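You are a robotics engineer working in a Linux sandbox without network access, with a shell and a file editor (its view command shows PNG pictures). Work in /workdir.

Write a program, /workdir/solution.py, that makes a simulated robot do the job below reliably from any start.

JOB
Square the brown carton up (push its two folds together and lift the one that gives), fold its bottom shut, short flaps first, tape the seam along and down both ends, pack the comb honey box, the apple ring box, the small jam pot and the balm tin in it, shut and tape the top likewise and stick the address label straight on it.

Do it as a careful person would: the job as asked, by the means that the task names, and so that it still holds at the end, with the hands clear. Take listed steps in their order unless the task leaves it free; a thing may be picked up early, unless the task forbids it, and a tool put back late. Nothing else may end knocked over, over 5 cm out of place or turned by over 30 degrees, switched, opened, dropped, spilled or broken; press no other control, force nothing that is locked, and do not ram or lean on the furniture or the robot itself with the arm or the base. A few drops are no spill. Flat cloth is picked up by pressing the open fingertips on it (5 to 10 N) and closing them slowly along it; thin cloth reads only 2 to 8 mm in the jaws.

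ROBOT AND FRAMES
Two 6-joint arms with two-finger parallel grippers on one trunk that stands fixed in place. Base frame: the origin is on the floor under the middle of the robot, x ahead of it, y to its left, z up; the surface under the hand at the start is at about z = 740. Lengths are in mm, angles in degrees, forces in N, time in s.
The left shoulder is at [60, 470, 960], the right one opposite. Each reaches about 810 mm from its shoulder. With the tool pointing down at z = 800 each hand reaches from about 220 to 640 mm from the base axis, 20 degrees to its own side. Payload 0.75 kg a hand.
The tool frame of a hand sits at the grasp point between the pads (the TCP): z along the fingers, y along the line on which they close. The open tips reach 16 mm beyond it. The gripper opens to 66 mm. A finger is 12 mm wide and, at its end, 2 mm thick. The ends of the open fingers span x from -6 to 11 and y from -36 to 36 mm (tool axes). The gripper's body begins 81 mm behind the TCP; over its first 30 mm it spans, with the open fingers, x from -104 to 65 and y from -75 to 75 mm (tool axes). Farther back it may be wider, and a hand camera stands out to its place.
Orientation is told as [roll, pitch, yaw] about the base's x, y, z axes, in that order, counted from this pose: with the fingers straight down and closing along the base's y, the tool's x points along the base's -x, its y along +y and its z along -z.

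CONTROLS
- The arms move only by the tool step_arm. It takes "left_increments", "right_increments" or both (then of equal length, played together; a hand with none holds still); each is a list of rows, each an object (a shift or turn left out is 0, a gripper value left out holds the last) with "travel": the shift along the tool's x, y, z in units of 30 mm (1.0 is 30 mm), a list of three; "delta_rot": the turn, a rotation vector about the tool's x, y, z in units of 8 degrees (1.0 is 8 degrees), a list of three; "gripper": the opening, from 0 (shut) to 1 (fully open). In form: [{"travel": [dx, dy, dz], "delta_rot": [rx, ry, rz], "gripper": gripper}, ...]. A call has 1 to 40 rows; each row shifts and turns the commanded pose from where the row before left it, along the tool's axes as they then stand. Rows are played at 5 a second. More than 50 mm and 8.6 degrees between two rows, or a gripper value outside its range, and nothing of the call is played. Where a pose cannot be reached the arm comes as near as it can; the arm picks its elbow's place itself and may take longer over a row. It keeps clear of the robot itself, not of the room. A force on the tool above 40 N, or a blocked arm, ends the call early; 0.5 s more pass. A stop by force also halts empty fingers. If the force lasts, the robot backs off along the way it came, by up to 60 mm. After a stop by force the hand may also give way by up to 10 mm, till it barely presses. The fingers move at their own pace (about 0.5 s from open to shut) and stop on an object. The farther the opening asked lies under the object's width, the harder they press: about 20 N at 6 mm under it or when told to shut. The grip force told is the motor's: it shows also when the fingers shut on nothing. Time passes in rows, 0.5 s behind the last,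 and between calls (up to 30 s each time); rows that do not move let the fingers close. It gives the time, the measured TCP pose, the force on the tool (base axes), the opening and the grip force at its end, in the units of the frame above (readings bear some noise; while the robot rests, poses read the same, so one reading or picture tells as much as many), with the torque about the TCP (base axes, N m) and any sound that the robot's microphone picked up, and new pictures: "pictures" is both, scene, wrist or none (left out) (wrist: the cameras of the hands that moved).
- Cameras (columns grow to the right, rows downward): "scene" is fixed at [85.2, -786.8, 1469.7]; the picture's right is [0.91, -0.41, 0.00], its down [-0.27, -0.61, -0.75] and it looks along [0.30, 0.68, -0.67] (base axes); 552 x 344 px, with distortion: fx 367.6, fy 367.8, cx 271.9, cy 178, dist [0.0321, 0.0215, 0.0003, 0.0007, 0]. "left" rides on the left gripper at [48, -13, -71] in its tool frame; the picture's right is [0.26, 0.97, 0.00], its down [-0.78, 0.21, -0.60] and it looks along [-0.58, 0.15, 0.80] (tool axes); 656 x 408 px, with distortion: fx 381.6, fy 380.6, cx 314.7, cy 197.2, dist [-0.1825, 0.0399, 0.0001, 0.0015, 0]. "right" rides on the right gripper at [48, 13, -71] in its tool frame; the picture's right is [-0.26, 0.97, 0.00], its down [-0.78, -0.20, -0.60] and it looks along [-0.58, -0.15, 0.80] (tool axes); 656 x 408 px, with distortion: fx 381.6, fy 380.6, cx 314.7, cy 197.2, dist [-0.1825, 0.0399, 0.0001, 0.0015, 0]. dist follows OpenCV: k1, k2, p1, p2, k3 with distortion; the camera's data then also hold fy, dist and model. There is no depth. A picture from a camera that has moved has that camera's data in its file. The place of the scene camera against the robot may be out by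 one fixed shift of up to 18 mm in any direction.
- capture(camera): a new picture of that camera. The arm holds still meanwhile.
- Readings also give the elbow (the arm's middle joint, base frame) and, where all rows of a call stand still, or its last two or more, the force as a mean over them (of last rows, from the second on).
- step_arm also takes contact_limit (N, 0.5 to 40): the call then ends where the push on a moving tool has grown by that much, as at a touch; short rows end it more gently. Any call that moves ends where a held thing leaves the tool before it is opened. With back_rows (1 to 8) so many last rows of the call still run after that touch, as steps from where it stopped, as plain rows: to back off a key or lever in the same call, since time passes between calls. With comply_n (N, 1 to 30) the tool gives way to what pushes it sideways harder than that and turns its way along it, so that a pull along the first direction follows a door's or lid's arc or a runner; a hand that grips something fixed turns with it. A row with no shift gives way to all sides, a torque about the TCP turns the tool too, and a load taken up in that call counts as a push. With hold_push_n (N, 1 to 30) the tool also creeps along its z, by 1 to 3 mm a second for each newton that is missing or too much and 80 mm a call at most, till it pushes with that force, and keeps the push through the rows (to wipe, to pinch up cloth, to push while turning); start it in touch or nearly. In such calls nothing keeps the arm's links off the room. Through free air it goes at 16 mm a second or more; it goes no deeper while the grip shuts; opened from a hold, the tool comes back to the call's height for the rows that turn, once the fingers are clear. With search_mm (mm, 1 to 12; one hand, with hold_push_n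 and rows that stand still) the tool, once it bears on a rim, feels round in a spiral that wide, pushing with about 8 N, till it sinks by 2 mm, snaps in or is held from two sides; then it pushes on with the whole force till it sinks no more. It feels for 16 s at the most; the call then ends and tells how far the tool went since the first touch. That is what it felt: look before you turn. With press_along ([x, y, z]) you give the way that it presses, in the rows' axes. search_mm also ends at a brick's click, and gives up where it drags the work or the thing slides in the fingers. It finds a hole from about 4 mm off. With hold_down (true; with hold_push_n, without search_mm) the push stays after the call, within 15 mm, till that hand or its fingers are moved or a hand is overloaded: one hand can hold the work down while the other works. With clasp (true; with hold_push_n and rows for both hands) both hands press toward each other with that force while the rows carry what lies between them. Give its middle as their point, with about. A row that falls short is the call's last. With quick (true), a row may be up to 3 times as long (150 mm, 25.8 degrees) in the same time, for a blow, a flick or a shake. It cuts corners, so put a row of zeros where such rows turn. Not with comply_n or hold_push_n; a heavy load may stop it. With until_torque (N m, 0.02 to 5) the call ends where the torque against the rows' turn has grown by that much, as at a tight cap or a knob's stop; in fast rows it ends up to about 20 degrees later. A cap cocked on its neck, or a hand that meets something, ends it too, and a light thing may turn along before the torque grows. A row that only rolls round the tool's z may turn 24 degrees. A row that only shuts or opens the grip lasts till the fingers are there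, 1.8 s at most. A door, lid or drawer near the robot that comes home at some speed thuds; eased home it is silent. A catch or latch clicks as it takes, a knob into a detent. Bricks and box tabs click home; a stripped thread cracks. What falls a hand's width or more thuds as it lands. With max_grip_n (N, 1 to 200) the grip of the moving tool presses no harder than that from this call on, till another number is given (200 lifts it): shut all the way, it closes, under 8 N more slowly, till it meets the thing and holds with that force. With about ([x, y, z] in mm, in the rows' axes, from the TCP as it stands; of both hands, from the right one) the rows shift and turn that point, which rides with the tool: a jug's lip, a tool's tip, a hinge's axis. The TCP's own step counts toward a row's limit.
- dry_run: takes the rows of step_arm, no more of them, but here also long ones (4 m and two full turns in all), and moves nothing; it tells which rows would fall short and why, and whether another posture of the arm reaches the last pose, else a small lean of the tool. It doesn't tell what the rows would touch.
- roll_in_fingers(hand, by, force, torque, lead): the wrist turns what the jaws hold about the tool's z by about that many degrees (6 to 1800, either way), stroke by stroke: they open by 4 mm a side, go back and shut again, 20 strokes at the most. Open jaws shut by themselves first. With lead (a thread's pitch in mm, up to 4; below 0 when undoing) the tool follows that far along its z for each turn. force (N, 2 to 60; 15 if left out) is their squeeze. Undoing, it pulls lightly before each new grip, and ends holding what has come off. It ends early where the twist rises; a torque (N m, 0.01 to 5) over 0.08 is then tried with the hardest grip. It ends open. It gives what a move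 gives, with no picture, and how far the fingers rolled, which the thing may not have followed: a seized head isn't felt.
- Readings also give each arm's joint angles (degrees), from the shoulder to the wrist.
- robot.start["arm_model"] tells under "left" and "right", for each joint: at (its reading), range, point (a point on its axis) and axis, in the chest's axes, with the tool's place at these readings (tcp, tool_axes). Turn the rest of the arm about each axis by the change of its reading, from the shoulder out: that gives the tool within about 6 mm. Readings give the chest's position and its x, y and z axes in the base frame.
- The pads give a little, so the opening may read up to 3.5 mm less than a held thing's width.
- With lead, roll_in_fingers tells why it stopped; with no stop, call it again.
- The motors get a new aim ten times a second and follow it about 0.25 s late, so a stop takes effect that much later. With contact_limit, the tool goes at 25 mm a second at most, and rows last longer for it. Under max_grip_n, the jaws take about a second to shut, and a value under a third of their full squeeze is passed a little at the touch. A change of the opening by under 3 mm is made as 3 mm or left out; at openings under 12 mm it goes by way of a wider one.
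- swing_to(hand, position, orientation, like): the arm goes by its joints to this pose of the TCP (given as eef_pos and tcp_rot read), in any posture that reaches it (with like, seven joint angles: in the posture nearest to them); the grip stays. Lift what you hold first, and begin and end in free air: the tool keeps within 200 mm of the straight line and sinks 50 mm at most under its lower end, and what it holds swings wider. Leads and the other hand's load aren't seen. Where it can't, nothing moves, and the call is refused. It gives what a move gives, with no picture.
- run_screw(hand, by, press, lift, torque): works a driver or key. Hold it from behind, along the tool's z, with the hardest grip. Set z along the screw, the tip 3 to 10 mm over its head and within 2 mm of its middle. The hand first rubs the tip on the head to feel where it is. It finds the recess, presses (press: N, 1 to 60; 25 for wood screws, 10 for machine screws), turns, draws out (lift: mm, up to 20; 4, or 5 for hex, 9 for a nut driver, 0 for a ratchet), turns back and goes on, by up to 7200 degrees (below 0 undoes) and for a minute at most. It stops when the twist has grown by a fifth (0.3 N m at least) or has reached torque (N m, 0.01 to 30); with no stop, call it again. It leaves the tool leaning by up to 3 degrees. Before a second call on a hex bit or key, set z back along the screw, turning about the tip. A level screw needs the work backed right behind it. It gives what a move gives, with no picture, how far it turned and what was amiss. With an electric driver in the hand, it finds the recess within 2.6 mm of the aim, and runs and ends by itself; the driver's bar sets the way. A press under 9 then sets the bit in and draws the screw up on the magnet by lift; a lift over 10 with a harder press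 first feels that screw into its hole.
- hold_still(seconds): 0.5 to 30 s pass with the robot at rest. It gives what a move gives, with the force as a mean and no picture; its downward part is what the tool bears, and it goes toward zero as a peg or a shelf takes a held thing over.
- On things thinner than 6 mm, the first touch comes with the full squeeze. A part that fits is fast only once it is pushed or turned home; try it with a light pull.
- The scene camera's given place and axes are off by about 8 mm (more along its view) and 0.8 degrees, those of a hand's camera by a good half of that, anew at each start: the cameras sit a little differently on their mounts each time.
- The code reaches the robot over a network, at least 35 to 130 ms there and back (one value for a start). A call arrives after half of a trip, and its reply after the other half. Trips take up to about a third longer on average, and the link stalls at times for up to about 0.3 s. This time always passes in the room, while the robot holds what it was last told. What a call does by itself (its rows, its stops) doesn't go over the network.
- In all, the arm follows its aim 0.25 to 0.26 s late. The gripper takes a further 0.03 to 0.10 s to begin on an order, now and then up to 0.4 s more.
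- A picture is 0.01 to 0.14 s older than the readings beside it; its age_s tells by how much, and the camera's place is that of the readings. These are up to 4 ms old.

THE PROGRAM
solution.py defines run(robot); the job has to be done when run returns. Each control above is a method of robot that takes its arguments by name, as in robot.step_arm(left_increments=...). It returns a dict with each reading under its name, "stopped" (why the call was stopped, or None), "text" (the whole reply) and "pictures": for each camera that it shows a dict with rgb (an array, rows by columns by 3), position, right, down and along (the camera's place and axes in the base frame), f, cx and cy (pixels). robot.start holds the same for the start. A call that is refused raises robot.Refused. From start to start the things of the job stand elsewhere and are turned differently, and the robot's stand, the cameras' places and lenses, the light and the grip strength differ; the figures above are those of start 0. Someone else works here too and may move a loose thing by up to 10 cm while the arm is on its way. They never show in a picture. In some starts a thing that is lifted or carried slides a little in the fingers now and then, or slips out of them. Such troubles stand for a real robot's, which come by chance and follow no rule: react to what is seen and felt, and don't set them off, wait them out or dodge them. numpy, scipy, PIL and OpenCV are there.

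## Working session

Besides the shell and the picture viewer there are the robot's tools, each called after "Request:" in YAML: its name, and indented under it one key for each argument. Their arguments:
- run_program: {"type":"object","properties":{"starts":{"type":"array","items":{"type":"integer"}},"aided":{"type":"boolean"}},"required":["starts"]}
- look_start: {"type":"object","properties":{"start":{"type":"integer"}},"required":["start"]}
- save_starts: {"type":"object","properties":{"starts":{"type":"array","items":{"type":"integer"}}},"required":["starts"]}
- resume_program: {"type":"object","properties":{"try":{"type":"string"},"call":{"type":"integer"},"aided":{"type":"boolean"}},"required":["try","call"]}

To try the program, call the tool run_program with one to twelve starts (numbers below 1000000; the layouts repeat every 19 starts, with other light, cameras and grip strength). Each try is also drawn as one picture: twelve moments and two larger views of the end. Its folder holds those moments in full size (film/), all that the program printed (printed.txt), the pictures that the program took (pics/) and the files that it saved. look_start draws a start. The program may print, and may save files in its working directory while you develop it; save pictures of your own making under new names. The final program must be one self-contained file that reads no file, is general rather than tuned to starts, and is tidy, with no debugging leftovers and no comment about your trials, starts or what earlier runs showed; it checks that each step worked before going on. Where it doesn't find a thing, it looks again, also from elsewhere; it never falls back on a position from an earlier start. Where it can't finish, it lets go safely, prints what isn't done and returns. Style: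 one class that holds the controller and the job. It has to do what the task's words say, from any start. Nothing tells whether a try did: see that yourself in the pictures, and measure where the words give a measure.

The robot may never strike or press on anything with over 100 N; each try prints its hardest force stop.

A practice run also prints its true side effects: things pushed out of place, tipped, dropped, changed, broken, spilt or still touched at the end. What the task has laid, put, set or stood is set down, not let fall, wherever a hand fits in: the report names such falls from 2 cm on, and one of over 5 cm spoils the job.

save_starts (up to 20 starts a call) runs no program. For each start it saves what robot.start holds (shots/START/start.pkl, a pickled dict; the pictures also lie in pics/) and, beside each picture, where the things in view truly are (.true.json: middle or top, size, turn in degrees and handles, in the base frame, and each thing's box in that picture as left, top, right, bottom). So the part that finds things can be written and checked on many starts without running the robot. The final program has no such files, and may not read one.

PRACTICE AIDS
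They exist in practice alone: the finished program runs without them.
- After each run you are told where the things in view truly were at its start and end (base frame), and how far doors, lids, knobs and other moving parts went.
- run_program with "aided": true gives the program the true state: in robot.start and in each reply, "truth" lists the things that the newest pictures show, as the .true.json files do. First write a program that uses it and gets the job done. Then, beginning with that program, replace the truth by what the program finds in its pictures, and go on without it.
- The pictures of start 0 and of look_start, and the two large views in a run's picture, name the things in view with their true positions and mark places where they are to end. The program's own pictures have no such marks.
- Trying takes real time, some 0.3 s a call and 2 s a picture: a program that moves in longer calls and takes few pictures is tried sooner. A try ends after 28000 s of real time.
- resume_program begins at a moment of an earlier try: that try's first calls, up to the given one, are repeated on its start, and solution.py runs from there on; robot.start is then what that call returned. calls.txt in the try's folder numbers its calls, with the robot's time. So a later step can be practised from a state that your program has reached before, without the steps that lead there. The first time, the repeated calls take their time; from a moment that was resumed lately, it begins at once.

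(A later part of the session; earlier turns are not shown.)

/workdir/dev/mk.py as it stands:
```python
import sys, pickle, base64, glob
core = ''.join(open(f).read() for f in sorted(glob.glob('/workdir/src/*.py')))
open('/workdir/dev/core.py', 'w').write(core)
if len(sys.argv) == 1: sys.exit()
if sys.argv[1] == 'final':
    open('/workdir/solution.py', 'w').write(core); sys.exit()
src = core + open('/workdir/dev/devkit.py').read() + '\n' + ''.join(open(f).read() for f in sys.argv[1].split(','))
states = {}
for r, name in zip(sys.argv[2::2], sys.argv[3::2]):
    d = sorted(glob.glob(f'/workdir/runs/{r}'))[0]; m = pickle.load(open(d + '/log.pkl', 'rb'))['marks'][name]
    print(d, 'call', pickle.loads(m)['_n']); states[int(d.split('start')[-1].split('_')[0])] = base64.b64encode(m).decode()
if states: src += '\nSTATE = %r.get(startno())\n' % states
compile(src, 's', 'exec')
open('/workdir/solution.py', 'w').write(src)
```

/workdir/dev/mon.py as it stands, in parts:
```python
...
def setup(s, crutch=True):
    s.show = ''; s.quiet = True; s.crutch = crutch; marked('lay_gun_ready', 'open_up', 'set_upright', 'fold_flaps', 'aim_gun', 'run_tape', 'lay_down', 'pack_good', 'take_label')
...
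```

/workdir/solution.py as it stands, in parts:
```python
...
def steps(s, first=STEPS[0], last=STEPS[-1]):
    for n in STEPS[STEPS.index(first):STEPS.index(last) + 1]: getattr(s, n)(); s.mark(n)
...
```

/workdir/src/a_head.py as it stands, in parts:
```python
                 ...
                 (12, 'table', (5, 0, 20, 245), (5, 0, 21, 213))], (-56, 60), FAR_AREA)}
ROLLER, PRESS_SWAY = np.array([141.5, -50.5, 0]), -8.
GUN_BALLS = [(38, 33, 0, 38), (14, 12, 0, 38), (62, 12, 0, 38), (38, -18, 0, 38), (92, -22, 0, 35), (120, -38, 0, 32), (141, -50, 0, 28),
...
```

```bash
cd /workdir; cat src/b_motion.py src/e_room.py
```

```text
    # ---------------------------------------------------------------- moving the arms

    def read_pose(self, hand):
        axes = Rotation.from_euler('xyz', self.reading[hand + '_tcp_rot'], degrees=True).as_matrix() @ TOOL_DOWN
        return vec(*self.reading[hand + '_eef_pos']), axes

    def read_joints(self, hand):
        rounded = vec(*self.reading[hand + '_joint angles'])[[0, 1, 3, 4, 5, 6]]
        fine = inverse(hand, *self.read_pose(hand), rounded)
        return rounded if fine is None or np.abs(fine - rounded).max() > .2 else (fine + rounded) / 2

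    def pose(self, hand):
        """Where the tool truly is."""
        return forward(hand, self.read_joints(hand) + self.offset[hand])

    def goal_pose(self, hand):
        return forward(hand, self.goal[hand] + self.offset[hand])

    def force(self, hand):
        return vec(*self.reading[hand + '_ft_force'])

    def opening(self, hand):
        return self.reading[hand + '_grip_width']

    def restart_aim(self, hand):
        """The robot's commanded pose is the measured one, as it is after a stop."""
        self.aim[hand] = self.read_pose(hand)
        self.goal[hand] = self.read_joints(hand)
        self.drift[hand] = np.zeros(6)
        self.trim[hand] = np.zeros(6)

    def anchor(self, hand):
        """Tell the arm to stay where it is."""
        self.restart_aim(hand)
        self.command(hand, *forward(hand, self.goal[hand] + self.lead(hand, self.goal[hand], 0)))

    def command(self, hand, position, axes):
        """Give an arm its commanded pose as an absolute one, so that it is known again after a stop."""
        angles = Rotation.from_matrix(axes @ TOOL_DOWN).as_euler('xyz', degrees=True)
        try:
            self.reading.update(self.robot.swing_to(hand=hand, position=position.tolist(), orientation=angles.tolist(),
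                                                    like=self.reading[hand + '_joint angles']))
            self.aim[hand] = position, axes
        except self.robot.Refused:
            self.restart_aim(hand)

    def lead(self, hand, q, drift):
        """How far the command has to be ahead of the joints to make up for their sag and friction."""
        position, axes = forward(hand, q)
        reach = np.hypot(*(position - 130 * axes[:, 2] - shoulder(hand))[:2])
        ahead = vec(.17, .2 + .0019 * reach, .42, .28, .26, .25) * drift - vec(0, .0026 * reach, .55, -.1, -.1, 0)
        if hand == 'right' and self.in_hand:
            weight = (30 * X - self.in_hand[0]) @ self.in_hand[1]
            heights = [(p + r @ weight)[2] for p, r in (forward(hand, q + nudge) for nudge in np.eye(6))]
            ahead += vec(0, .06, .05, .27, .2, .2) * (heights - (position + axes @ weight)[2])
        return ahead

    def play(self, tracks, pictures='none', **options):
        """Play rows of (joint goal, opening) for one or both hands, leading sag and friction. True if not stopped."""
        if self.rehearsal:
            return self.rehearse_rows(tracks)
        aims = {hand: [] for hand in tracks}
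        for hand, track in tracks.items():
            goal, drift, trim = self.goal[hand], self.drift[hand], self.trim[hand]
            for q, opening in track:
                drift = np.clip(drift + (q - goal) / .25, -1, 1)
                trim = trim * np.exp(-np.abs(q - goal).max() / 25)
                goal = q
                aims[hand].append((*forward(hand, q + trim + self.lead(hand, q, drift)), opening, (goal, drift, trim)))
        rows = []
        last = {hand: self.aim[hand] for hand in tracks}
        for step in zip(*aims.values()):
            step = dict(zip(aims, step))
            shift = {hand: step[hand][0] - last[hand][0] for hand in step}
            swing = {hand: turn_vector(last[hand][1].T @ step[hand][1]) for hand in step}
            parts = int(max(max(np.linalg.norm(shift[hand]) / 49, np.linalg.norm(swing[hand]) / 8.5) for hand in step)) + 1
            for _ in range(parts):
                rows.append({})
                for hand, (_, _, opening, state) in step.items():
                    position, axes = last[hand]
                    row = {'travel': (axes.T @ shift[hand] / parts / 30).tolist(), 'delta_rot': (swing[hand] / parts / 8).tolist()}
                    if opening is not None:
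                        row['gripper'] = float(opening / OPEN)
                    last[hand] = position + shift[hand] / parts, axes @ turn(swing[hand], 1 / parts)
                    rows[-1][hand] = row, last[hand], state
        while rows:
            increments = {hand + '_increments': [row[hand][0] for row in rows[:40]] for hand in tracks}
            reply = self.robot.step_arm(pictures='none' if rows[40:] else pictures, **increments, **options)
            self.reading.update(reply)
            self.sounds += re.findall('rip|snap', reply.get('heard') or '')
            slipped = re.search(r'row (\d+).*held thing', self.reading['stopped'] or '')
            if not slipped and (self.reading['stopped'] or 'out of reach' in self.reading['text']):
                for hand in HANDS if self.reading['stopped'] else tracks:
                    self.anchor(hand)
                return False
            played = max(1, min(int(slipped[1]) if slipped else 40, len(rows)))
            for hand in tracks:
                _, self.aim[hand], (self.goal[hand], self.drift[hand], self.trim[hand]) = rows[played - 1][hand]
            for hand in HANDS if slipped else ():
                self.command(hand, *self.aim[hand])
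            rows = rows[played:]
        return True

    def eased(self, hand, track, rest):
        """A track that slows down before its end and then rests."""
        before, (last, opening) = track[-2][0] if len(track) > 1 else self.goal[hand], track[-1]
        return track[:-1] + [(before + share * (last - before), opening) for share in (.6, .88)] + track[-1:] * (1 + rest)

    def move(self, left=None, right=None, speed=150., spin=36., rest=0, **options):
        """Move in straight lines through waypoints (position, axes[, opening]); both hands keep in step."""
        ways = {hand: way if isinstance(way, list) else [way] for hand, way in zip(HANDS, (left, right)) if way is not None}
        tracks = {hand: [] for hand in ways}
        here = {hand: self.goal_pose(hand) for hand in ways}
        for index in range(max(map(len, ways.values()))):
            legs = {}
            for hand, way in ways.items():
                position, axes, opening = (*way[min(index, len(way) - 1)], None)[:3]
                position = here[hand][0] if position is None else position
                axes = here[hand][1] if axes is None else axes
                legs[hand] = position - here[hand][0], turn_vector(here[hand][1].T @ axes), opening
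            count = int(5 * max(max(np.linalg.norm(shift) / speed, np.linalg.norm(swing) / spin)
                                for shift, swing, _ in legs.values()) - 1e-6) + 1
            for hand, (shift, swing, opening) in legs.items():
                position, axes = here[hand]
                for share in np.arange(1, count + 1) / count:
                    here[hand] = position + share * shift, axes @ turn(swing, share)
                    before = (tracks[hand][-1][0] if tracks[hand] else self.goal[hand]) + self.offset[hand]
                    q = inverse(hand, *here[hand], before)
                    if joint_margin(q) < 0 or np.abs(q - before).max() > 70:
                        raise RuntimeError(f'the {hand} arm cannot reach {here[hand][0].round()}')
                    tracks[hand].append((q - self.offset[hand], opening))
        return self.play({hand: self.eased(hand, track, rest) for hand, track in tracks.items()}, **options)

    def move_both(self, pairs, **options):
        return self.move(*map(list, zip(*pairs)), **options)

    def shift(self, hand, by, opening=None, **options):
        return self.move(**{hand: (self.goal_pose(hand)[0] + by, None, opening)}, **options)

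    def grip(self, hand, opening, **options):
        return self.play({hand: [(self.goal[hand], opening)] * 5}, **options)

    def move_joints(self, left=None, right=None, opening=None, rest=0, speed=220., **options):
        """Move by the joints through lists of true joint angles."""
        ways = {hand: np.atleast_2d(way) - self.offset[hand] for hand, way in zip(HANDS, (left, right)) if way is not None}
        tracks = {hand: [] for hand in ways}
        here = {hand: self.goal[hand] for hand in ways}
        for index in range(max(map(len, ways.values()))):
            legs = {hand: way[min(index, len(way) - 1)] - here[hand] for hand, way in ways.items()}
            count = 1
            for hand, leg in legs.items():
                poses = [forward(hand, here[hand] + leg * share) for share in np.linspace(0, 1, 11)]
                for (p0, r0), (p1, r1) in zip(poses, poses[1:]):
                    count = max(count, int(50 * np.linalg.norm(p1 - p0) / speed) + 1,
                                int(50 * np.linalg.norm(turn_vector(r0.T @ r1)) / 40) + 1, int(np.abs(leg).max() / 14) + 1)
            for hand, leg in legs.items():
                tracks[hand] += [(here[hand] + leg * share, opening) for share in np.arange(1, count + 1) / count]
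                here[hand] = here[hand] + leg
        return self.play({hand: self.eased(hand, track, rest) for hand, track in tracks.items()}, **options)

    def feel_down(self, *hands):
        """Lower the finger ends in small steps till they rest on something. Gives the height at which each hand feels it."""
        def height(hand):
            position, axes = self.goal_pose(hand) if self.rehearsal else self.pose(hand)
            return (position + block((-2, 8), vec(-1, 1) * (self.opening(hand) / 2 + 2), [17]) @ axes.T)[:, 2].min()

        if self.rehearsal:
            return [height(hand) - 9 for hand in hands]
        lags, free, going = dict.fromkeys(hands, 0.), {}, hands
        for _ in range(12):
            before = {hand: height(hand) for hand in going}
            if going:
                self.move(**{hand: (self.goal_pose(hand)[0] - 2.5 * Z, None) for hand in going}, rest=1)
            lags = {hand: lags[hand] + 2.5 - (before[hand] - height(hand)) for hand in going}
            going = [hand for hand in going if (lags[hand] < 3 or before[hand] - height(hand) > 1.2)
                     and self.force(hand)[2] < free.setdefault(hand, self.force(hand)[2]) + 11]
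        return [height(hand) for hand in hands]

    def settle(self, *hands, tolerance=1.5):
        """Trim the commands till the tools rest within tolerance of their goals."""
        for _ in range(3):
            off = [hand for hand in hands if np.linalg.norm(self.pose(hand)[0] - self.goal_pose(hand)[0]) > tolerance]
            if not off or self.rehearsal:
                return
            for hand in off:
                error = self.goal[hand] - self.read_joints(hand)
                error[np.abs(error) < vec(.08, .08, .1, .3, .3, .6)] = 0
                sliding = self.drift[hand] * np.sign(error) > .9
                self.trim[hand] = self.trim[hand] + .8 * error * sliding
                self.drift[hand] = np.where(error == 0, self.drift[hand], np.sign(error))
            self.play({hand: [(self.goal[hand], None)] * 3 for hand in off})

    # ---------------------------------------------------------------- keeping clear of things

    def arm_balls(self, hand, q, opening):
        """Balls (x, y, z, radius) that cover an arm: its fingers (the first eight), the rest of it, and its load."""
        position, axes = forward(hand, q)
        balls = [(3, side * (opening / 2 + out), z, radius) for side in (-1, 1)
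                 for out, z, radius in ((2, 11, 7), (5, -8, 12), (11, -32, 19), (12, -60, 22))]
        balls = np.array(balls + GRIPPER_BALLS + self.load[hand], float)
        balls[:, :3] = position + balls[:, :3] @ axes.T
        forearm = np.linspace(position - 200 * axes[:, 2], elbow(hand, q), 6)[1:]
        return np.vstack([balls[:16], np.column_stack([forearm, np.full(5, 40.)]), balls[16:]])

    @staticmethod
    def boxes(solids):
        """Middles, axes and half sizes of boxes that are given by their corners."""
        solids = np.array(solids).reshape(-1, 8, 3)
        edges = (solids[:, [4, 2, 1]] - solids[:, :1]).transpose(0, 2, 1)
        sizes = np.linalg.norm(edges, axis=1)
        return solids.mean(axis=1), edges / sizes[:, None], sizes / 2

    @staticmethod
    def gap(balls, boxes):
        """The least distance between balls and boxes."""
        middles, axes, halves = boxes
        over = np.abs((balls[None, :, :3] - middles[:, None]) @ axes) - halves[:, None]
        return (np.linalg.norm(np.maximum(over, 0), axis=2) + np.minimum(over.max(axis=2), 0) - balls[:, 3]).min(initial=np.inf)

    def obstacles(self, *leave_out):
        return self.boxes([solid for name, solids in self.things.items() if name not in leave_out for solid in solids])

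    def clearance(self, name):
        """How far a thing is from the others."""
        own, others = self.things[name], [solid for other, solids in self.things.items() if other != name for solid in solids]
        return min(self.gap(np.pad(np.vstack(a), ((0, 0), (0, 1))), self.boxes(b)) for a, b in ((own, others), (others, own)))

    def room(self, q, balls, obstacles, other=None):
        """The least room, in mm or degrees, to the joints' ends, the robot's stand, the table, things and the other arm."""
        least = min(joint_margin(q) - 3, q[2] - 22, q[4] - 10, self.gap(balls, self.stand) - 38, self.gap(balls, obstacles),
                    (balls[8:21, 2] - balls[8:21, 3]).min() - TABLE - 5)
        if other is not None:
            apart = np.linalg.norm(balls[:, None, :3] - other[None, :, :3], axis=2) - balls[:, 3:] - other[:, 3]
            least = min(least, apart[:21, :21].min() - 20, apart.min() - 10)
        return least

    def leeway(self, left=None, right=None, touch=()):
        """The least room along poses (position, axes[, opening]). The fingers and their load may touch the named things."""
        ways = {hand: way if isinstance(way, list) else [way] for hand, way in zip(HANDS, (left, right)) if way is not None}
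        others, touched = self.obstacles(*touch), self.obstacles(*(set(self.things) - set(touch)))
        least, before = np.inf, {}
        for index in range(max(map(len, ways.values()))):
            other = None
            for hand, way in ways.items():
                position, axes, opening = (*way[min(index, len(way) - 1)], None)[:3]
                q = inverse(hand, position, axes)
                if q is None or np.abs(q - before.get(hand, q)).max() > 100:
                    return -1000. + index
                balls = self.arm_balls(hand, q, self.opening(hand) if opening is None else opening)
                least = min(least, self.room(q, balls, others, other), self.gap(balls[8:21], touched))
                before[hand], other = q, balls
        return least

    def rehearse_rows(self, tracks):
        """Follow rows in thought alone, and note the least room that each arm has on them."""
        obstacles, least = self.obstacles(*self.rehearsal.touch), dict.fromkeys(tracks, np.inf)
        for step in list(zip(*tracks.values()))[::-2][::-1]:
            for hand, (q, opening) in zip(tracks, step):
                self.goal[hand] = q
                self.reading[hand + '_grip_width'] = self.opening(hand) if opening is None else opening
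            joints = {hand: self.goal[hand] + self.offset[hand] for hand in HANDS}
            balls = {hand: self.arm_balls(hand, joints[hand], self.opening(hand)) for hand in HANDS}
            for hand in tracks:
                least[hand] = min(least[hand], self.room(joints[hand], balls[hand], obstacles, balls[HANDS[hand == 'left']]))
        self.rehearsal.rooms += least.values()
        return True

    def rehearse(self, action, style, touch):
        """Go through an action on a copy of the job that moves nothing. Gives how cramped it is and its least room."""
        twin = copy.copy(self)
        twin.goal, twin.things, twin.places, twin.load, twin.reading = map(dict, (self.goal, self.things, self.places, self.load, self.reading))
        twin.rehearsal = SimpleNamespace(touch=touch, rooms=[])
        try:
            getattr(twin, action.__name__)(*style)
        except RuntimeError:
            return 1e9 - len(twin.rehearsal.rooms), -np.inf
        return np.exp(-np.maximum(twin.rehearsal.rooms, -40) / 3).sum(), min(twin.rehearsal.rooms)

    def best_style(self, action, *choices, touch=('carton',)):
        """The values that leave an action the most room, one from each list of choices; earlier ones are preferred."""
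        known = {}

        def cost(picks):
            if picks not in known:
                known[picks] = self.rehearse(action, [row[pick] for row, pick in zip(choices, picks)], touch)
            return known[picks][0] + .02 * sum(picks)

        picks = (0,) * len(choices)
        for index in list(range(len(choices))) * 3:
            picks = min((picks[:index] + (pick,) + picks[index + 1:] for pick in range(len(choices[index]))), key=cost)
        return known[picks][1], [row[pick] for row, pick in zip(choices, picks)]

    def perform(self, action, *choices, **options):
        """Do an action in the style that leaves it the most room."""
        room, style = self.best_style(action, *choices, **options)
        if room < -8:
            raise RuntimeError('there is no room to ' + action.__name__.replace('_', ' '))
        return action(*style)

    def travel(self, hand, position, axes, opening=None, **options):
        """Take an arm through free air to a pose, by the shortest of many ways that keeps clear of everything."""
        start, goal = self.goal[hand] + self.offset[hand], inverse(hand, position, axes)
        if joint_margin(goal) < 0:
            raise RuntimeError(f'the {hand} arm cannot reach {position.round()}')
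        if self.rehearsal:
            return self.play({hand: [(goal - self.offset[hand], opening)]})
        width = max(self.opening(hand), opening or 0)
        partner = HANDS[hand == 'left']
        other = self.arm_balls(partner, self.goal[partner] + self.offset[partner], self.opening(partner))
        obstacles, legs = self.obstacles(), {}

        def room(q):
            balls = self.arm_balls(hand, q, width)
            return min(self.room(q, balls, obstacles, other), (balls[:, 2] - balls[:, 3]).min() - TABLE)

        def leg(a, b):
            key = a.tobytes(), b.tobytes()
            if key not in legs:
                steps = np.linspace(a, b, int(np.abs((b - a) * JOINT_WEIGHT).max() / 2.5) + 3)
                legs[key] = min(room(q) - min(12, ends + 1.5 * min(np.abs(q - start).max(), np.abs(q - goal).max())) for q in steps)
            return legs[key]

        def detours(q):
            place, turned = forward(hand, q)
            home = unit((shoulder(hand) - place) * (1, 1, 0))
            shifts = [Z * 50, Z * 120, Z * 190, -60 * turned[:, 2], Z * 90 - 70 * turned[:, 2], Z * 70 + home * 90, Z * 150 + home * 130]
            return [[]] + [[q] for q in (inverse(hand, place + shift, turned) for shift in shifts) if joint_margin(q) > 3]

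        ends = min(room(start), room(goal)) - 2
        ways = [[start, *first, *middle, *last, goal] for first in detours(start) for last in detours(goal)
                for middle in ([], [vec(*REST[hand])], [np.r_[REST[hand][:3], (start + goal)[3:] / 2]])]
        ways.sort(key=lambda way: np.abs(np.diff(way, axis=0) * JOINT_WEIGHT).sum() + 5 * len(way))
        for shortfall in (0, -6):
            for way in ways:
                if all(leg(a, b) >= shortfall for a, b in zip(way, way[1:])):
                    return self.move_joints(**{hand: way[1:]}, opening=opening, speed=130 if self.load[hand] else 220, **options)
        raise RuntimeError(f'the {hand} arm finds no free way to {position.round()}')

    def drag(self, name, spot, shift, spin=0, tilts=(0, 9, -9)):
        """Slide a thing over the table with the finger ends pressed on a spot of its top. False if no hand has room to."""
        def way(swing, tilt):
            return [tip(spot + share * shift + up * Z, turn(Z, swing + share * spin) @ frame(-Z, x=X) @ turn(Y, tilt), 30 if spin else 16)
                    for share, up in ((0, 70), (0, 25), (0, 9), (0, -3), (1, -3), (1, 70))]

        own = self.things.pop(name)
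        room, hand, poses = max(((min(15, self.leeway(**{hand: way(swing, tilt)})) - abs(tilt) / 3, hand, way(swing, tilt))
                                 for hand in HANDS[::-1] for swing in range(0, 360, 20) for tilt in tilts), key=lambda option: option[0])
        self.things[name] = own
        if room > 0:
            self.park(HANDS[hand == 'left'])
            self.travel(hand, *poses[0])
            self.move(**{hand: poses[1]}, rest=1)
            self.settle(hand)
            self.move(**{hand: poses[2]}, speed=30, rest=1)
            higher = (self.feel_down(hand)[0] - spot[2]) * Z
            self.move(**{hand: [(position + higher, axes) for position, axes, _ in poses[3:5]]}, speed=35, spin=10, rest=1)
            self.move(**{hand: poses[5]})
        return room > 0

    def park(self, *hands):
        for hand in hands:
            if np.abs(self.goal[hand] + self.offset[hand] - REST[hand]).max() > 3:
                self.travel(hand, *forward(hand, REST[hand]))
```

```bash
cd /workdir/dev; cat t76.py; ls ../runs | tail -60 | tr '\n' ' '
```

```text
from lib import *
# true roller path during taping, from the truth in each reply
from scipy.optimize import least_squares
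for d in sorted(glob.glob('/workdir/runs/' + sys.argv[1])):
    D = pickle.load(open(d + '/log.pkl', 'rb')); o = ''
    for x in D['log']:
        T = x['T']; t = T.get('red tape gun'); r = x['rep']
        if not t or t['_n'] != x['n'] or 'right' not in x.get('tracks', []) or t['tilt'] < 70 or t['centre'][2] > 1075: continue
        a, b = T['left wall'], T['right wall']; u = unit(vec(*b['centre']) - a['centre']); org = (vec(*a['centre']) + b['centre']) / 2 + 51 * Z; Dk = np.column_stack([u, np.cross(Z, u), Z])
        c, h = [(vec(*p) - org) @ Dk for p in (t['centre'], t['handles'][0])]; lean = np.degrees(np.arctan2(c[0] - h[0], h[2] - c[2])) - np.degrees(np.arctan2(17, 94))
        G = turn(Y, -lean) @ frame(-Y, x=-Z); o += f" {(c + G @ ROLLER).round().astype(int)}l{lean:.0f}g{r['right_grip_width']}" + ''.join(w[0] for w in (r.get('heard') or '').split(', ') if w)
    print(d[-11:], re.sub(' +', ' ', o).replace('[ ', '['))
064_start38 064_start39 064_start40 064_start41 064_start42 064_start45 064_start48 064_start50 064_start52 064_start53 064_start54 064_start55 065_start39 065_start40 065_start41 065_start45 065_start50 065_start52 065_start54 065_start55 066_start42 067_start42 068_start42 069_start42 070_start42 070_start52 070_start59 070_start60 070_start68 070_start69 070_start71 070_start72 070_start73 070_start74 071_start59 072_start109 072_start112 072_start114 072_start115 072_start119 072_start120 072_start121 072_start122 072_start123 072_start124 072_start127 072_start132 073_start114 073_start119 073_start120 073_start122 073_start123 073_start124 073_start132 073_start42 073_start52 073_start74 074_start42 075_start42 076_start42 
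```

```bash
cd /workdir/dev; python3 t76.py "073_*" | cut -c1-900; for d in ../runs/073_*; do echo $d; grep -h "tape \|lags\| aim" $d/out.txt | cut -c1-220; done
```

```text
73_start114  [149 0 -30]l16g21.6 [150 -2 -31]l16g21.6 [135 -1 -26]l21g22.1rrr [133 -2 -6]l20g22.1r [-150 0 -4]l40g21.6rrr [-136 -3 -10]l46g22.4r [-137 -4 -46]l46g22.7r [-139 -4 -47]l37g22.7s [163 -1 46]l27g21.6 [150 -1 -28]l15g21.6 [148 1 -29]l15g21.6 [150 0 -31]l15g21.6 [136 1 -27]l21g22.1rr [137 -1 -6]l21g22.1r [7 -7 14]l16g21.8rrr [-149 -7 -3]l40g21.6rrr [-135 -9 -9]l47g22.4r [-136 -10 -45]l47g22.7r [-137 -10 -47]l38g22.7rsrs
73_start119  [147 -1 -28]l15g21.8 [147 -3 -30]l15g21.8 [136 -1 -25]l21g22.3rr [136 -2 -5]l21g22.4r [-152 -3 -4]l40g21.8rrr [-136 -5 -12]l47g22.8 [-135 -5 -40]l47g22.8 [-134 -5 -27]l39g22.6srs [164 0 47]l27g21.8 [153 0 -25]l15g21.8 [151 -3 -32]l15g21.8 [146 -3 -32]l15g21.8 [151 -2 -30]l16g21.8 [136 0 -27]l21g22.1rr [136 -2 -4]l21g22.3r [10 -5 14]l17g21.9rrr [-146 -1 -1]l42g21.8rrr [-130 -2 8]l53g21.9r [-98 4 15]l65g24.0r [-89 6 14]l57g24.5 [-86 6 13]l53g24.8 [-81 5 14]l49g25.3rr [163 1 45]l27g21.8 [151 0 -26]l16g21.8 [152 -1 -30]l16g21.8 [136 1 -27]l22g22.3rr [135 -1 -7]l21g22.4 [12 -6 14]l18g21.9rrr [-149 -2 -4]l40g21.8rrr [-136 -6 -11]l46g23.0 [-136 -6 -36]l47g23.0 [-136 -4 -27]l39g23.0srs
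73_start120  [152 4 -30]l16g21.8 [157 3 -34]l17g21.8 [136 5 -27]l21g21.9rr [135 3 -8]l21g21.9r [-149 0 -5]l40g21.8rrr [-135 -4 -15]l44g22.6r [-136 -3 -51]l44g22.8r [-138 0 -53]l37g23.0s [566 -62 -52]l112g21.8 [571 -99 -248]l55g66.0 [559 -149 -246]l39g66.0 [618 -40 -226]l84g65.8 [618 -40 -226]l84g65.8 [618 -40 -226]l84g65.8 [618 -40 -226]l84g65.8 [618 -40 -226]l84g65.8 [618 -40 -226]l84g65.8 [618 -40 -226]l84g65.8 [603 -67 -223]l85g21.8 [327 -59 -62]l-4g21.8 [241 -48 -63]l-4g21.8 [536 -244 -92]l127g65.6t [536 -244 -92]l127g65.6 [536 -244 -92]l127g65.6 [536 -244 -92]l127g65.6 [536 -244 -92]l127g65.6 [536 -244 -92]l127g65.6 [536 -244 -92]l127g65.6 [543 -239 -90]l128g65.6 [533 -238 -74]l134g44.7
73_start122  [147 0 -30]l15g21.6 [151 -1 -32]l15g21.6 [136 1 -30]l19g22.0rr [135 1 -10]l18g22.0 [-151 0 -6]l40g21.6rrr [-135 -5 -13]l47g22.4r [-136 -6 -47]l47g22.4 [-138 -4 -48]l38g22.4s [150 -1 -30]l15g21.6 [152 -1 -32]l16g21.6 [135 -1 -30]l19g22.0rr [137 -3 -10]l19g22.0 [-149 -2 -5]l41g21.6rrr [-135 0 -4]l51g21.6r [-136 -2 -39]l51g21.6rr [-137 -2 -30]l43g21.6rs [304 -157 -48]l-7g21.6
73_start123  [148 -5 -28]l15g21.8 [150 -6 -29]l16g21.8 [138 -4 -25]l23g22.7rr [137 -4 -3]l22g22.7r [-153 -5 -5]l40g21.8rrr [-136 -9 -11]l47g22.9 [-136 -10 -38]l47g22.9 [-136 -8 -28]l40g22.9srs [195 -78 -95]l-20g21.8 [236 -26 -121]l-1g21.8 [148 -27 -70]l-107g22.0 [148 -27 -70]l-107g22.0 [149 -27 -69]l-107g66.0 [149 -27 -69]l-107g66.0 [149 -27 -69]l-107g66.0 [149 -27 -69]l-107g66.0 [149 -27 -69]l-107g66.0 [148 -28 -69]l-108g23.1 [250 -105 -73]l-15g21.8 [230 -96 -67]l-17g21.8 [157 -48 -76]l-104g21.8 [157 -48 -76]l-104g21.8 [162 -49 -70]l-107g66.0 [162 -49 -70]l-107g66.0 [162 -49 -70]l-107g66.0 [162 -49 -70]l-107g66.0 [162 -49 -70]l-107g66.0 [162 -49 -70]l-107g66.0 [162 -49 -70]l-107g66.0 [162 -49 -70]l-107g66.0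 [162 -50 -69]l-108g22.4 [244 -110 -48]l-18g21.8 [226 -97 -45]l-20g21.8 [167 -59 -76]l-104g21.8 [167 -59 -76]l-104g21.8 [173 -60 -70]l-107g66.0 [173 -60 -70]l-107g66.0 [173 -60 -70]l-
73_start124  [148 2 -27]l15g21.6 [148 0 -29]l15g21.6 [137 2 -24]l21g22.1rr [135 1 -4]l21g22.1r [-150 2 -1]l41g21.8rrr [-128 4 8]l53g21.6r [-129 6 6]l58g22.3 [-136 5 -28]l40g21.6rsrs [222 -78 13]l-104g21.6 [199 -59 -111]l-71g65.9 [300 -80 -40]l-111g65.9 [300 -80 -40]l-111g65.9 [300 -80 -40]l-111g65.9 [300 -80 -40]l-111g65.9 [300 -80 -40]l-111g65.9 [300 -80 -40]l-111g65.9 [300 -80 -40]l-111g65.9 [300 -80 -40]l-111g65.9 [301 -79 -40]l-111g38.4 [301 -79 -40]l-111g65.9
73_start132  [147 -5 -27]l15g21.6 [150 -5 -29]l16g21.6 [148 -4 -31]l16g21.6 [136 -3 -26]l22g22.1rrr [135 -4 -5]l21g22.4r [-152 -1 -4]l40g21.6rrr [-136 -7 -9]l49g21.9r [-135 -3 -41]l51g21.9r [-137 -1 -42]l41g21.9rs
073_start42  [149 1 -30]l15g21.8 [149 0 -31]l15g21.8 [137 2 -26]l22g22.8 [138 3 -25]l25g23.2r [137 2 -4]l24g23.4r [-147 2 -14]l40g21.8rrr [-135 1 -26]l44g23.9 [-135 1 -53]l44g24.2 [-137 2 -53]l35g24.2 [-141 3 -51]l30g24.2 [-143 2 -48]l25g24.2 [155 0 -28]l16g21.8 [154 -1 -31]l16g21.8 [137 1 -26]l22g22.4 [136 1 -25]l24g23.0 [137 1 -21]l26g23.5rr [-148 -7 -4]l40g21.8rrr [-136 -9 -16]l45g23.7 [-135 -8 -41]l45g23.8 [-135 -6 -28]l38g23.1srs [150 0 -29]l15g21.8 [150 0 -32]l15g21.8 [137 1 -26]l22g22.7 [136 2 -25]l24g23.2r [137 1 -2]l24g23.2 [-152 -5 -6]l40g21.8rrr [-136 -7 -15]l45g23.2 [-134 -8 -42]l46g23.4 [-135 -6 -28]l39g22.8srs [237 -81 -94]l-21g21.8 [229 -15 -113]l-8g21.8 [148 -20 -70]l-107g21.8 [148 -20 -70]l-107g21.8 [147 -20 -70]l-107g65.7 [147 -20 -70]l-107g65.7 [147 -20 -70]l-107g65.7 [147 -20 -70]l-107g65.7 [147 -20 -70]l-107g65.7 [147 -20 -70]l-107g65.7 [147 -20 -69]l-108g22.3 [266 -
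073_start52  [150 3 -29]l15g21.8 [150 1 -34]l15g21.8 [136 3 -28]l21g22.3r [135 4 -6]l20g22.3 [-147 4 0]l41g21.8rrr [-129 13 6]l53g22.0r [-126 10 8]l61g23.5 [-127 10 8]l47g22.3 [-128 11 7]l41g22.3 [-137 9 -24]l33g21.8srs [482 -235 -126]l84g21.8 [460 -277 -214]l74g66.1 [460 -277 -214]l74g66.1 [422 -330 -213]l75g66.1 [422 -329 -213]l75g66.1 [422 -329 -213]l75g66.1
073_start74  [154 -2 -33]l13g21.8 [158 -4 -34]l13g21.8 [159 -3 -33]l13g21.8 [160 -3 -35]l13g21.8 [137 -1 -33]l18g22.0r [136 -2 -10]l17g22.0 [-142 -1 -6]l41g21.8rrr [-135 -3 -21]l40g23.6 [-136 -5 -28]l39g23.8srs [-135 -3 -28]l36g23.8 [-140 -4 -27]l30g23.8 [-139 -4 -23]l26g23.8 [158 -3 -30]l13g21.8 [159 -3 -32]l13g21.8 [158 -4 -34]l13g21.8 [136 -3 -32]l18g22.0r [137 -4 -9]l17g22.0 [-141 -6 -3]l42g21.8rrr [-135 -10 -20]l44g23.9 [-135 -10 -43]l45g23.9 [-136 -8 -28]l36g23.6s [156 -2 -31]l13g21.8 [157 -4 -37]l13g21.8 [156 -4 -35]l13g21.8 [154 -2 -33]l13g21.8 [137 0 -32]l18g22.1rr [136 -2 -8]l17g22.1 [-143 -4 -5]l41g21.8rrr [-136 -8 -16]l42g23.2 [-134 -8 -41]l43g23.6 [-136 -6 -40]l37g23.6s [307 -219 -73]l-106g66.1t [306 -222 -72]l-106g66.1 [306 -223 -72]l-106g66.1 [305 -225 -72]l-106g66.1 [304 -228 -72]l-106g66.1 [302 -230 -72]l-106g66.1 [302 -231 -72]l-106g66.1 [303 -231 -72]l-106g66.1 [303 -2
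../runs/073_start114
  #106 find tape gun 0.50 [450 -642 108] err [49 -19 -83]
  #115 aim [-2 1 4] [-1 -1 -1] seen [60 6 99] true [60 7 98] [54 90 52 90]
== aim_gun #115 331s cpu40
  lags -3,1,1 17,0,6rrr 13,-2,-1r 6,6,13rrr -3,-3,0rrr -13,-2,-6r -11,-2,-2r -11,-3,-2S -2,-1,-2 -4,-0,1
== run_tape #145 419s cpu43
  tape 29 30 30 31 31 31 32 32 32 31 31 32 29 28 24 23
  #335 find tape gun 0.50 [455 -645 106] err [48 -20 -84]
  #346 aim [-1 0 4] [-1 -1 -1] seen [61 4 98] true [61 5 98] [53 90 52 90]
== aim_gun2 #346 932s cpu67
  end_tape room 5 [54]
  lags -2,0,2 17,0,4rr 13,-3,-2r 3,7,12rrr -1,-2,0rrr -13,-4,-6r -10,-3,-2r -11,-5,-3rSrS -1,-3,-3 -3,-2,-0
  tape 29 29 30 31 31 32 32 32 32 32 32 35 26 25 23 22
../runs/073_start119
  #91 find tape gun 0.51 [444 -596 107] err [47 -20 -83]
  #102 LOST tape gun
  #102 aim False []
== aim_gun #102 304s cpu39
  #105 find tape gun 0.50 [458 -547 -164] err [60 32 6]
  #115 LOST tape gun
  #115 aim False []
== aim_gun2 #115 335s cpu47
  #118 find tape gun 0.50 [454 -558 -164] err [61 33 7]
  #128 aim [-2 1 5] [-0 -1 -1] seen [59 10 99] true [59 10 100] [54 90 52 90]
== aim_gun3 #128 371s cpu51
  lags -4,3,2 16,2,6rr 12,-2,-2r 5,7,12rrr -1,-1,-0rrr -9,-2,-6 -8,-1,-8 -6,3,4SrS -3,1,-1 -4,1,0
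== run_tape #156 458s cpu54
  tape 30 30 31 31 32 32 32 32 31 31 31 31 31 31 26 25
  #365 find tape gun 0.51 [463 -560 -164] err [61 32 7]
  #375 aim [-1 1 11] [-1 -4 -0] seen [60 24 100] true [61 25 101] [55 90 51 90]
== aim_gun4 #375 1020s cpu81
  lags -0,5,5 15,2,3rr 11,-3,-1r 4,8,11rrr -2,-0,-1rrr -14,-1,-2r 4,6,21r 7,9,23 5,12,23 4,12,22rr -2,1,-1rS -4,0,1
  tape 30 30 31 32 32 31 32 32 32 31 32 34 28 0 21 20
  #415 find tape gun 0.50 [472 -562 -165] err [62 32 6]
  #426 LOST tape gun
  #426 aim False []
== aim_gun5 #426 1162s cpu92
  #429 find tape gun 0.50 [470 -563 -163] err [61 34 6]
  #438 aim [0 -0 4] [-0 -1 -0] seen [58 12 104] true [58 13 105] [90 90 90 90]
== aim_gun6 #438 1197s cpu96
  lags -1,4,4 15,1,4rr 11,-2,-2 5,7,11rrr -2,-1,-1rrr -9,-2,-6 -9,-1,-3 -8,5,6SrS -3,-1,-2 -2,-1,-1
  tape 30 30 31 32 32 32 32 32 32 32 31 33 28 29 21 22
../runs/073_start120
  #94 find tape gun 0.50 [477 -650 -178] err [65 20 2]
  #104 aim [-1 1 3] [0 -5 0] seen [56 18 100] true [59 21 97] [52 90 53 90]
== aim_gun #104 307s cpu36
  lags -4,2,3 16,3,7rr 11,-2,-0r 9,9,15rrr -3,-2,-1rrr -12,-4,-8r -10,-2,-5r -11,-0,-6S -2,-0,-2 -7,-0,2
== run_tape #131 389s cpu39
  tape 30 30 30 31 31 31 31 31 30 30 31 31 30 28 25 23
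  #158 find tape gun 0.51 [487 -668 -180] err [65 17 2]
  #187 find tape gun 0.53 [450 -385 81] err [-1 -3 2]
  #200 find tape gun 0.51 [506 -621 115] err [48 -15 -80]
../runs/073_start122
  #16 find tape gun 0.51 [501 -507 5] err [3 0 2]
  #24 find tape gun 0.76 [383 -634 6] err [5 0 1]
  #105 find tape gun 0.81 [383 -634 6] err [5 0 1]
  #107 find tape gun 0.44 [447 -609 -172] err [69 25 3]
  #119 aim [0 -0 2] [-0 -1 -1] seen [61 5 101] true [60 4 101] [54 90 51 90]
== aim_gun #119 346s cpu41
  lags -3,1,2 18,2,5rr 12,-0,-0 6,7,13rrr -3,-0,-1rrr -12,-2,-7r -11,-2,-4 -11,-1,-4S -1,-2,-3 -4,-0,-2
== run_tape #147 434s cpu43
  tape 27 29 30 30 31 31 32 31 31 31 31 31 35 0 23 21
  #153 find tape gun 0.80 [389 -634 6] err [5 2 -0]
  #155 find tape gun 0.44 [454 -608 -172] err [70 28 2]
  #165 aim [1 0 1] [0 -1 -1] seen [63 2 101] true [63 3 100] [90 90 90 90]
== aim_gun2 #165 491s cpu49
  lags -1,1,2 16,3,6rr 10,-1,-0 4,8,13rrr -4,-1,-0rrr -19,-3,-10r -18,-4,-6rr -16,-0,6rS -3,-2,-4 -6,0,-1
  #192 LOST tape gun
  tape 28 29 30 31 31 31 32 31 31 31 30 31 36 36 23 21
  #200 find tape gun 0.75 [443 -634 -15] err [5 1 1]
  #202 find tape gun 0.44 [515 -630 166] err [77 5 2]
GAME FAILED 2 the tape gun is nowhere to be seen
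../runs/073_start123
  #100 find tape gun 0.46 [434 -598 108] err [48 -22 -82]
  #111 aim [-3 -1 6] [-0 0 -0] seen [61 5 98] true [59 6 99] [55 90 50 90]
== aim_gun #111 330s cpu37
  lags -2,3,2 13,2,5rr 9,-0,0r 4,7,11rrr -3,-2,-2rrr -9,-1,-6 -7,-2,-4 -8,4,4SrS -2,-1,-2 -3,-0,0
== run_tape #140 419s cpu39
  tape 32 32 32 32 33 32 33 32 31 31 31 31 29 29 25 21
../runs/073_start124
  #16 find tape gun 0.52 [362 -502 6] err [1 0 2]
  #112 find tape gun 0.48 [444 -612 -178] err [69 21 -4]
  #122 aim [-3 -0 4] [-1 -2 -1] seen [63 13 99] true [62 13 101] [53 90 52 90]
== aim_gun #122 341s cpu38
  lags -1,3,2 19,2,5rr 14,-2,-1r 4,6,10rrr -2,-0,-1rrr -10,-2,-1r -17,7,26 -10,1,5rSrS -3,0,-3 -3,1,1
== run_tape #152 431s cpu41
  tape 30 31 32 32 32 32 32 32 32 31 31 32 33 32 20 18
  #162 find tape gun 0.49 [448 -616 -178] err [69 22 -3]
../runs/073_start132
  #92 find tape gun 0.48 [451 -597 -171] err [65 31 -1]
  #102 aim [-3 -4 4] [0 2 -0] seen [65 -4 100] true [64 -1 100] [54 90 52 90]
== aim_gun #102 305s cpu36
  lags -2,1,3 18,-0,5rrr 13,-2,-0r 7,6,12rrr -3,-1,-1rrr -19,-3,-11r -17,-3,-7r -17,-1,-4rS -1,-1,-2 -4,-0,1
== run_tape #130 393s cpu38
  tape 28 29 30 31 31 31 32 32 31 31 31 32 29 27 22 20
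../runs/073_start42
  #16 find tape gun 0.54 [414 -434 17] err [-3 1 2]
  #25 find tape gun 0.81 [405 -607 15] err [-5 1 -1]
  #118 find tape gun 0.85 [405 -607 15] err [-5 1 -1]
  #120 find tape gun 0.50 [469 -569 -164] err [59 39 -0]
  #129 aim [-2 1 -3] [-1 -2 -1] seen [61 5 99] true [60 4 98] [53 90 51 90]
== aim_gun #129 364s cpu40
  lags -2,1,1 12,3,6 14,4,6r 10,0,-0r 9,8,13rrr -2,-2,-2rrr -7,-2,-5 -5,-2,-3 -4,-1,-4 -3,-1,-3 -4,-1,-2 -1,-1,-5 -2,1,1S
== run_tape #162 464s cpu43
  tape 11 31 32 32 32 32 32 32 32 31 31 31 0 -0 25 23
  #168 find tape gun 0.93 [419 -603 15] err [-6 1 -0]
  #170 find tape gun 0.48 [484 -567 -164] err [59 37 1]
  #181 aim [-2 2 1] [-1 -2 -0] seen [59 6 97] true [61 8 97] [90 90 90 90]
== aim_gun2 #181 520s cpu48
  lags 0,1,2 12,2,5 13,3,6 15,4,7rr 10,1,3r 8,7,13rrr -3,-0,0rrr -7,-1,-4 -6,-1,-2 -9,5,7SrS -1,-1,-3 -2,1,-1
  tape 31 32 32 32 32 32 32 32 32 31 31 32 0 32 25 24
  #219 find tape gun 0.93 [427 -604 14] err [-5 1 -0]
  #221 find tape gun 0.49 [492 -568 -165] err [60 37 1]
  #232 aim [-3 1 -0] [-0 -2 -1] seen [61 9 98] true [59 10 99] [90 90 90 90]
== aim_gun3 #232 673s cpu57
  lags -1,2,2 11,3,4 12,3,5r 9,-0,1 7,8,12rrr -2,-1,-1rrr -6,-2,-4 -5,-2,-4 -7,5,6SrS -1,-1,-2 -3,0,1
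  tape 31 32 32 32 32 32 32 32 32 31 31 32 0 31 25 23
The tape may not reach down both ends.
../runs/073_start52
  #126 find tape gun 0.51 [443 -631 -168] err [68 31 6]
  #136 aim [2 0 6] [-1 -5 -0] seen [57 24 105] true [60 25 103] [52 90 51 90]
== aim_gun #136 419s cpu70
  lags -3,3,5 12,3,6r 7,1,2 6,9,15rrr -3,2,2rrr -7,-1,2r -19,6,21 -12,11,34 -10,15,35 -6,8,8SrS -2,2,2 -3,3,1
== run_tape #167 516s cpu72
  tape 31 31 32 32 32 32 32 32 31 31 31 31 33 32 22 21
  #177 find tape gun 0.51 [448 -639 -170] err [68 30 4]
../runs/073_start74
  #111 find tape gun 0.51 [516 -596 -172] err [61 28 0]
  #121 aim [-2 2 10] [-0 -4 1] seen [52 23 100] true [58 25 95] [54 90 51 90]
== aim_gun #121 361s cpu70
  lags -4,1,2 12,1,4r 9,-1,0 6,7,14rrr -2,-2,-0rrr -10,-1,-10 -7,0,11SrS -8,2,13 -9,1,12 -8,3,14 -2,-0,-0 -3,0,3
== run_tape #153 452s cpu73
  tape 1 30 31 32 32 32 32 32 31 31 31 33 0 30 28 25
  #161 find tape gun 0.51 [527 -599 -172] err [62 28 2]
  #171 aim [2 2 9] [0 -3 1] seen [53 19 106] true [57 19 102] [90 90 90 90]
== aim_gun2 #171 507s cpu79
  lags -1,2,5 13,1,4r 9,-3,0 7,7,14rrr -1,-2,2rrr -8,-4,-4 -8,-3,-2 -7,2,12S -1,-1,0rS -4,1,2
  tape 2 30 31 32 32 32 32 32 31 31 31 34 1 29 27 25
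  #208 find tape gun 0.51 [534 -604 -174] err [62 26 0]
  #220 LOST tape gun
  #220 aim False []
== aim_gun3 #220 654s cpu90
  #223 find tape gun 0.50 [492 -668 127] err [52 -5 -77]
  #232 LOST tape gun
  #232 aim False []
== aim_gun4 #232 683s cpu96
  #235 find tape gun 0.50 [493 -671 127] err [52 -5 -78]
  #246 aim [1 2 9] [0 -3 1] seen [51 20 106] true [55 23 102] [90 90 90 90]
== aim_gun5 #246 720s cpu101
  lags -1,3,3 12,2,4rr 8,0,1 8,8,13rrr -1,-2,0rrr -10,-2,-6 -9,-2,-5 -9,-2,-2S 0,-1,-2 -2,2,-0
  tape 1 31 31 31 31 32 32 32 32 31 31 34 -0 30 27 25
FAILED the tape does not stick
  #289 find tape gun 0.49 [500 -671 126] err [51 -6 -78]
  #338 find tape gun 0.53 [445 -370 82] err [-1 -1 1]
  #349 find tape gun 0.50 [505 -623 119] err [51 -13 -77]
```

```bash
cd /workdir/dev; sed -i 's/np.array(\[141.5, -50.5, 0\]), -8\./np.array([141.5, -50.5, 0]), -6./' ../src/a_head.py; grep -n "PRESS_SWAY =" ../src/a_head.py
cat > e49.py <<'E'
def exp(s):
    setup(s, False); steps(s, last='shut_and_tape_bottom')
E
python3 mk.py mon.py,e49.py; python3 -c "import ast;ast.parse(open('/workdir/solution.py').read())"; grep -n "^STATE" ../solution.py | cut -c1-50; cat fake.py | head -60
```

```text
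70:ROLLER, PRESS_SWAY = np.array([141.5, -50.5, 0]), -6.
2176:STATE = None
"""kinematic dry run of solution.py: python3 fake.py runglob call"""
import sys, os, pickle, glob, numpy as np, cv2, runpy, shutil
from core import *
d = sorted(glob.glob('/workdir/runs/' + sys.argv[1]))[0]; D = pickle.load(open(d + '/log.pkl', 'rb')); L = [l for l in D['log'] if l['n'] == int(sys.argv[2])][0]
k = d.split('start')[-1]; w = f'/tmp/fake_start{k}'; shutil.rmtree(w, ignore_errors=True); os.makedirs(w); os.chdir(w)
pics = {x['args'][0]: x['args'][1] for x in pickle.load(open('/workdir/runs/011_start24/log.pkl', 'rb'))['shots']}
for x in [x for x in D["shots"] if x["args"][1]["rgb"] is not None]:
    if x['n'] <= L['n'] or x['args'][0] not in pics: pics[x['args'][0]] = x['args'][1]
class Robot:
    class Refused(Exception): pass
    def __init__(s):
        s.r = {k: v for l in D['log'] if l['n'] <= L['n'] for k, v in l['rep'].items()}; s.r['pictures'] = pics; s.r['text'] = ''; s.r['stopped'] = None; s.start = dict(s.r)
        s.P = {h: (vec(*s.r[h + '_eef_pos']), Rotation.from_euler('xyz', s.r[h + '_tcp_rot'], degrees=True).as_matrix() @ TOOL_DOWN) for h in HANDS}
        if 'aim' in L: s.P = dict(L['aim'])
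    def out(s):
        for h in HANDS:
            q = inverse(h, *s.P[h], vec(*s.r[h + '_joint angles'])[[0, 1, 3, 4, 5, 6]]); q = q - CartonJob.lead(SimpleNamespace(in_hand=None), h, q, 0); p, R = forward(h, q)
            s.r[h + '_eef_pos'] = p.tolist(); s.r[h + '_tcp_rot'] = Rotation.from_matrix(R @ TOOL_DOWN).as_euler('xyz', degrees=True).tolist(); s.r[h + '_joint angles'] = list(np.insert(q, 2, 0))
        return dict(s.r)
    def step_arm(s, **kw):
        for h in HANDS:
            for row in kw.get(h + '_increments', []):
                p, R = s.P[h]; s.P[h] = p + R @ vec(*row['travel']) * 30, R @ turn(vec(*row.get('delta_rot', (0, 0, 0))), 8)
                if 'gripper' in row: s.r[h + '_grip_width'] = row['gripper'] * 66
        s.r['clock'] += .5 + .2 * max(len(kw.get(h + '_increments', [])) for h in HANDS); return s.out()
    def swing_to(s, hand, position, orientation, like=None):
        s.P[hand] = vec(*position), Rotation.from_euler('xyz', orientation, degrees=True).as_matrix() @ TOOL_DOWN; return s.out()
    def __getattr__(s, n): return lambda **kw: s.out()
runpy.run_path('/workdir/solution.py')['run'](Robot())
print(''.join(l[:200] for l in open('out.txt') if not l.startswith('#') or '-v' in sys.argv))
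```

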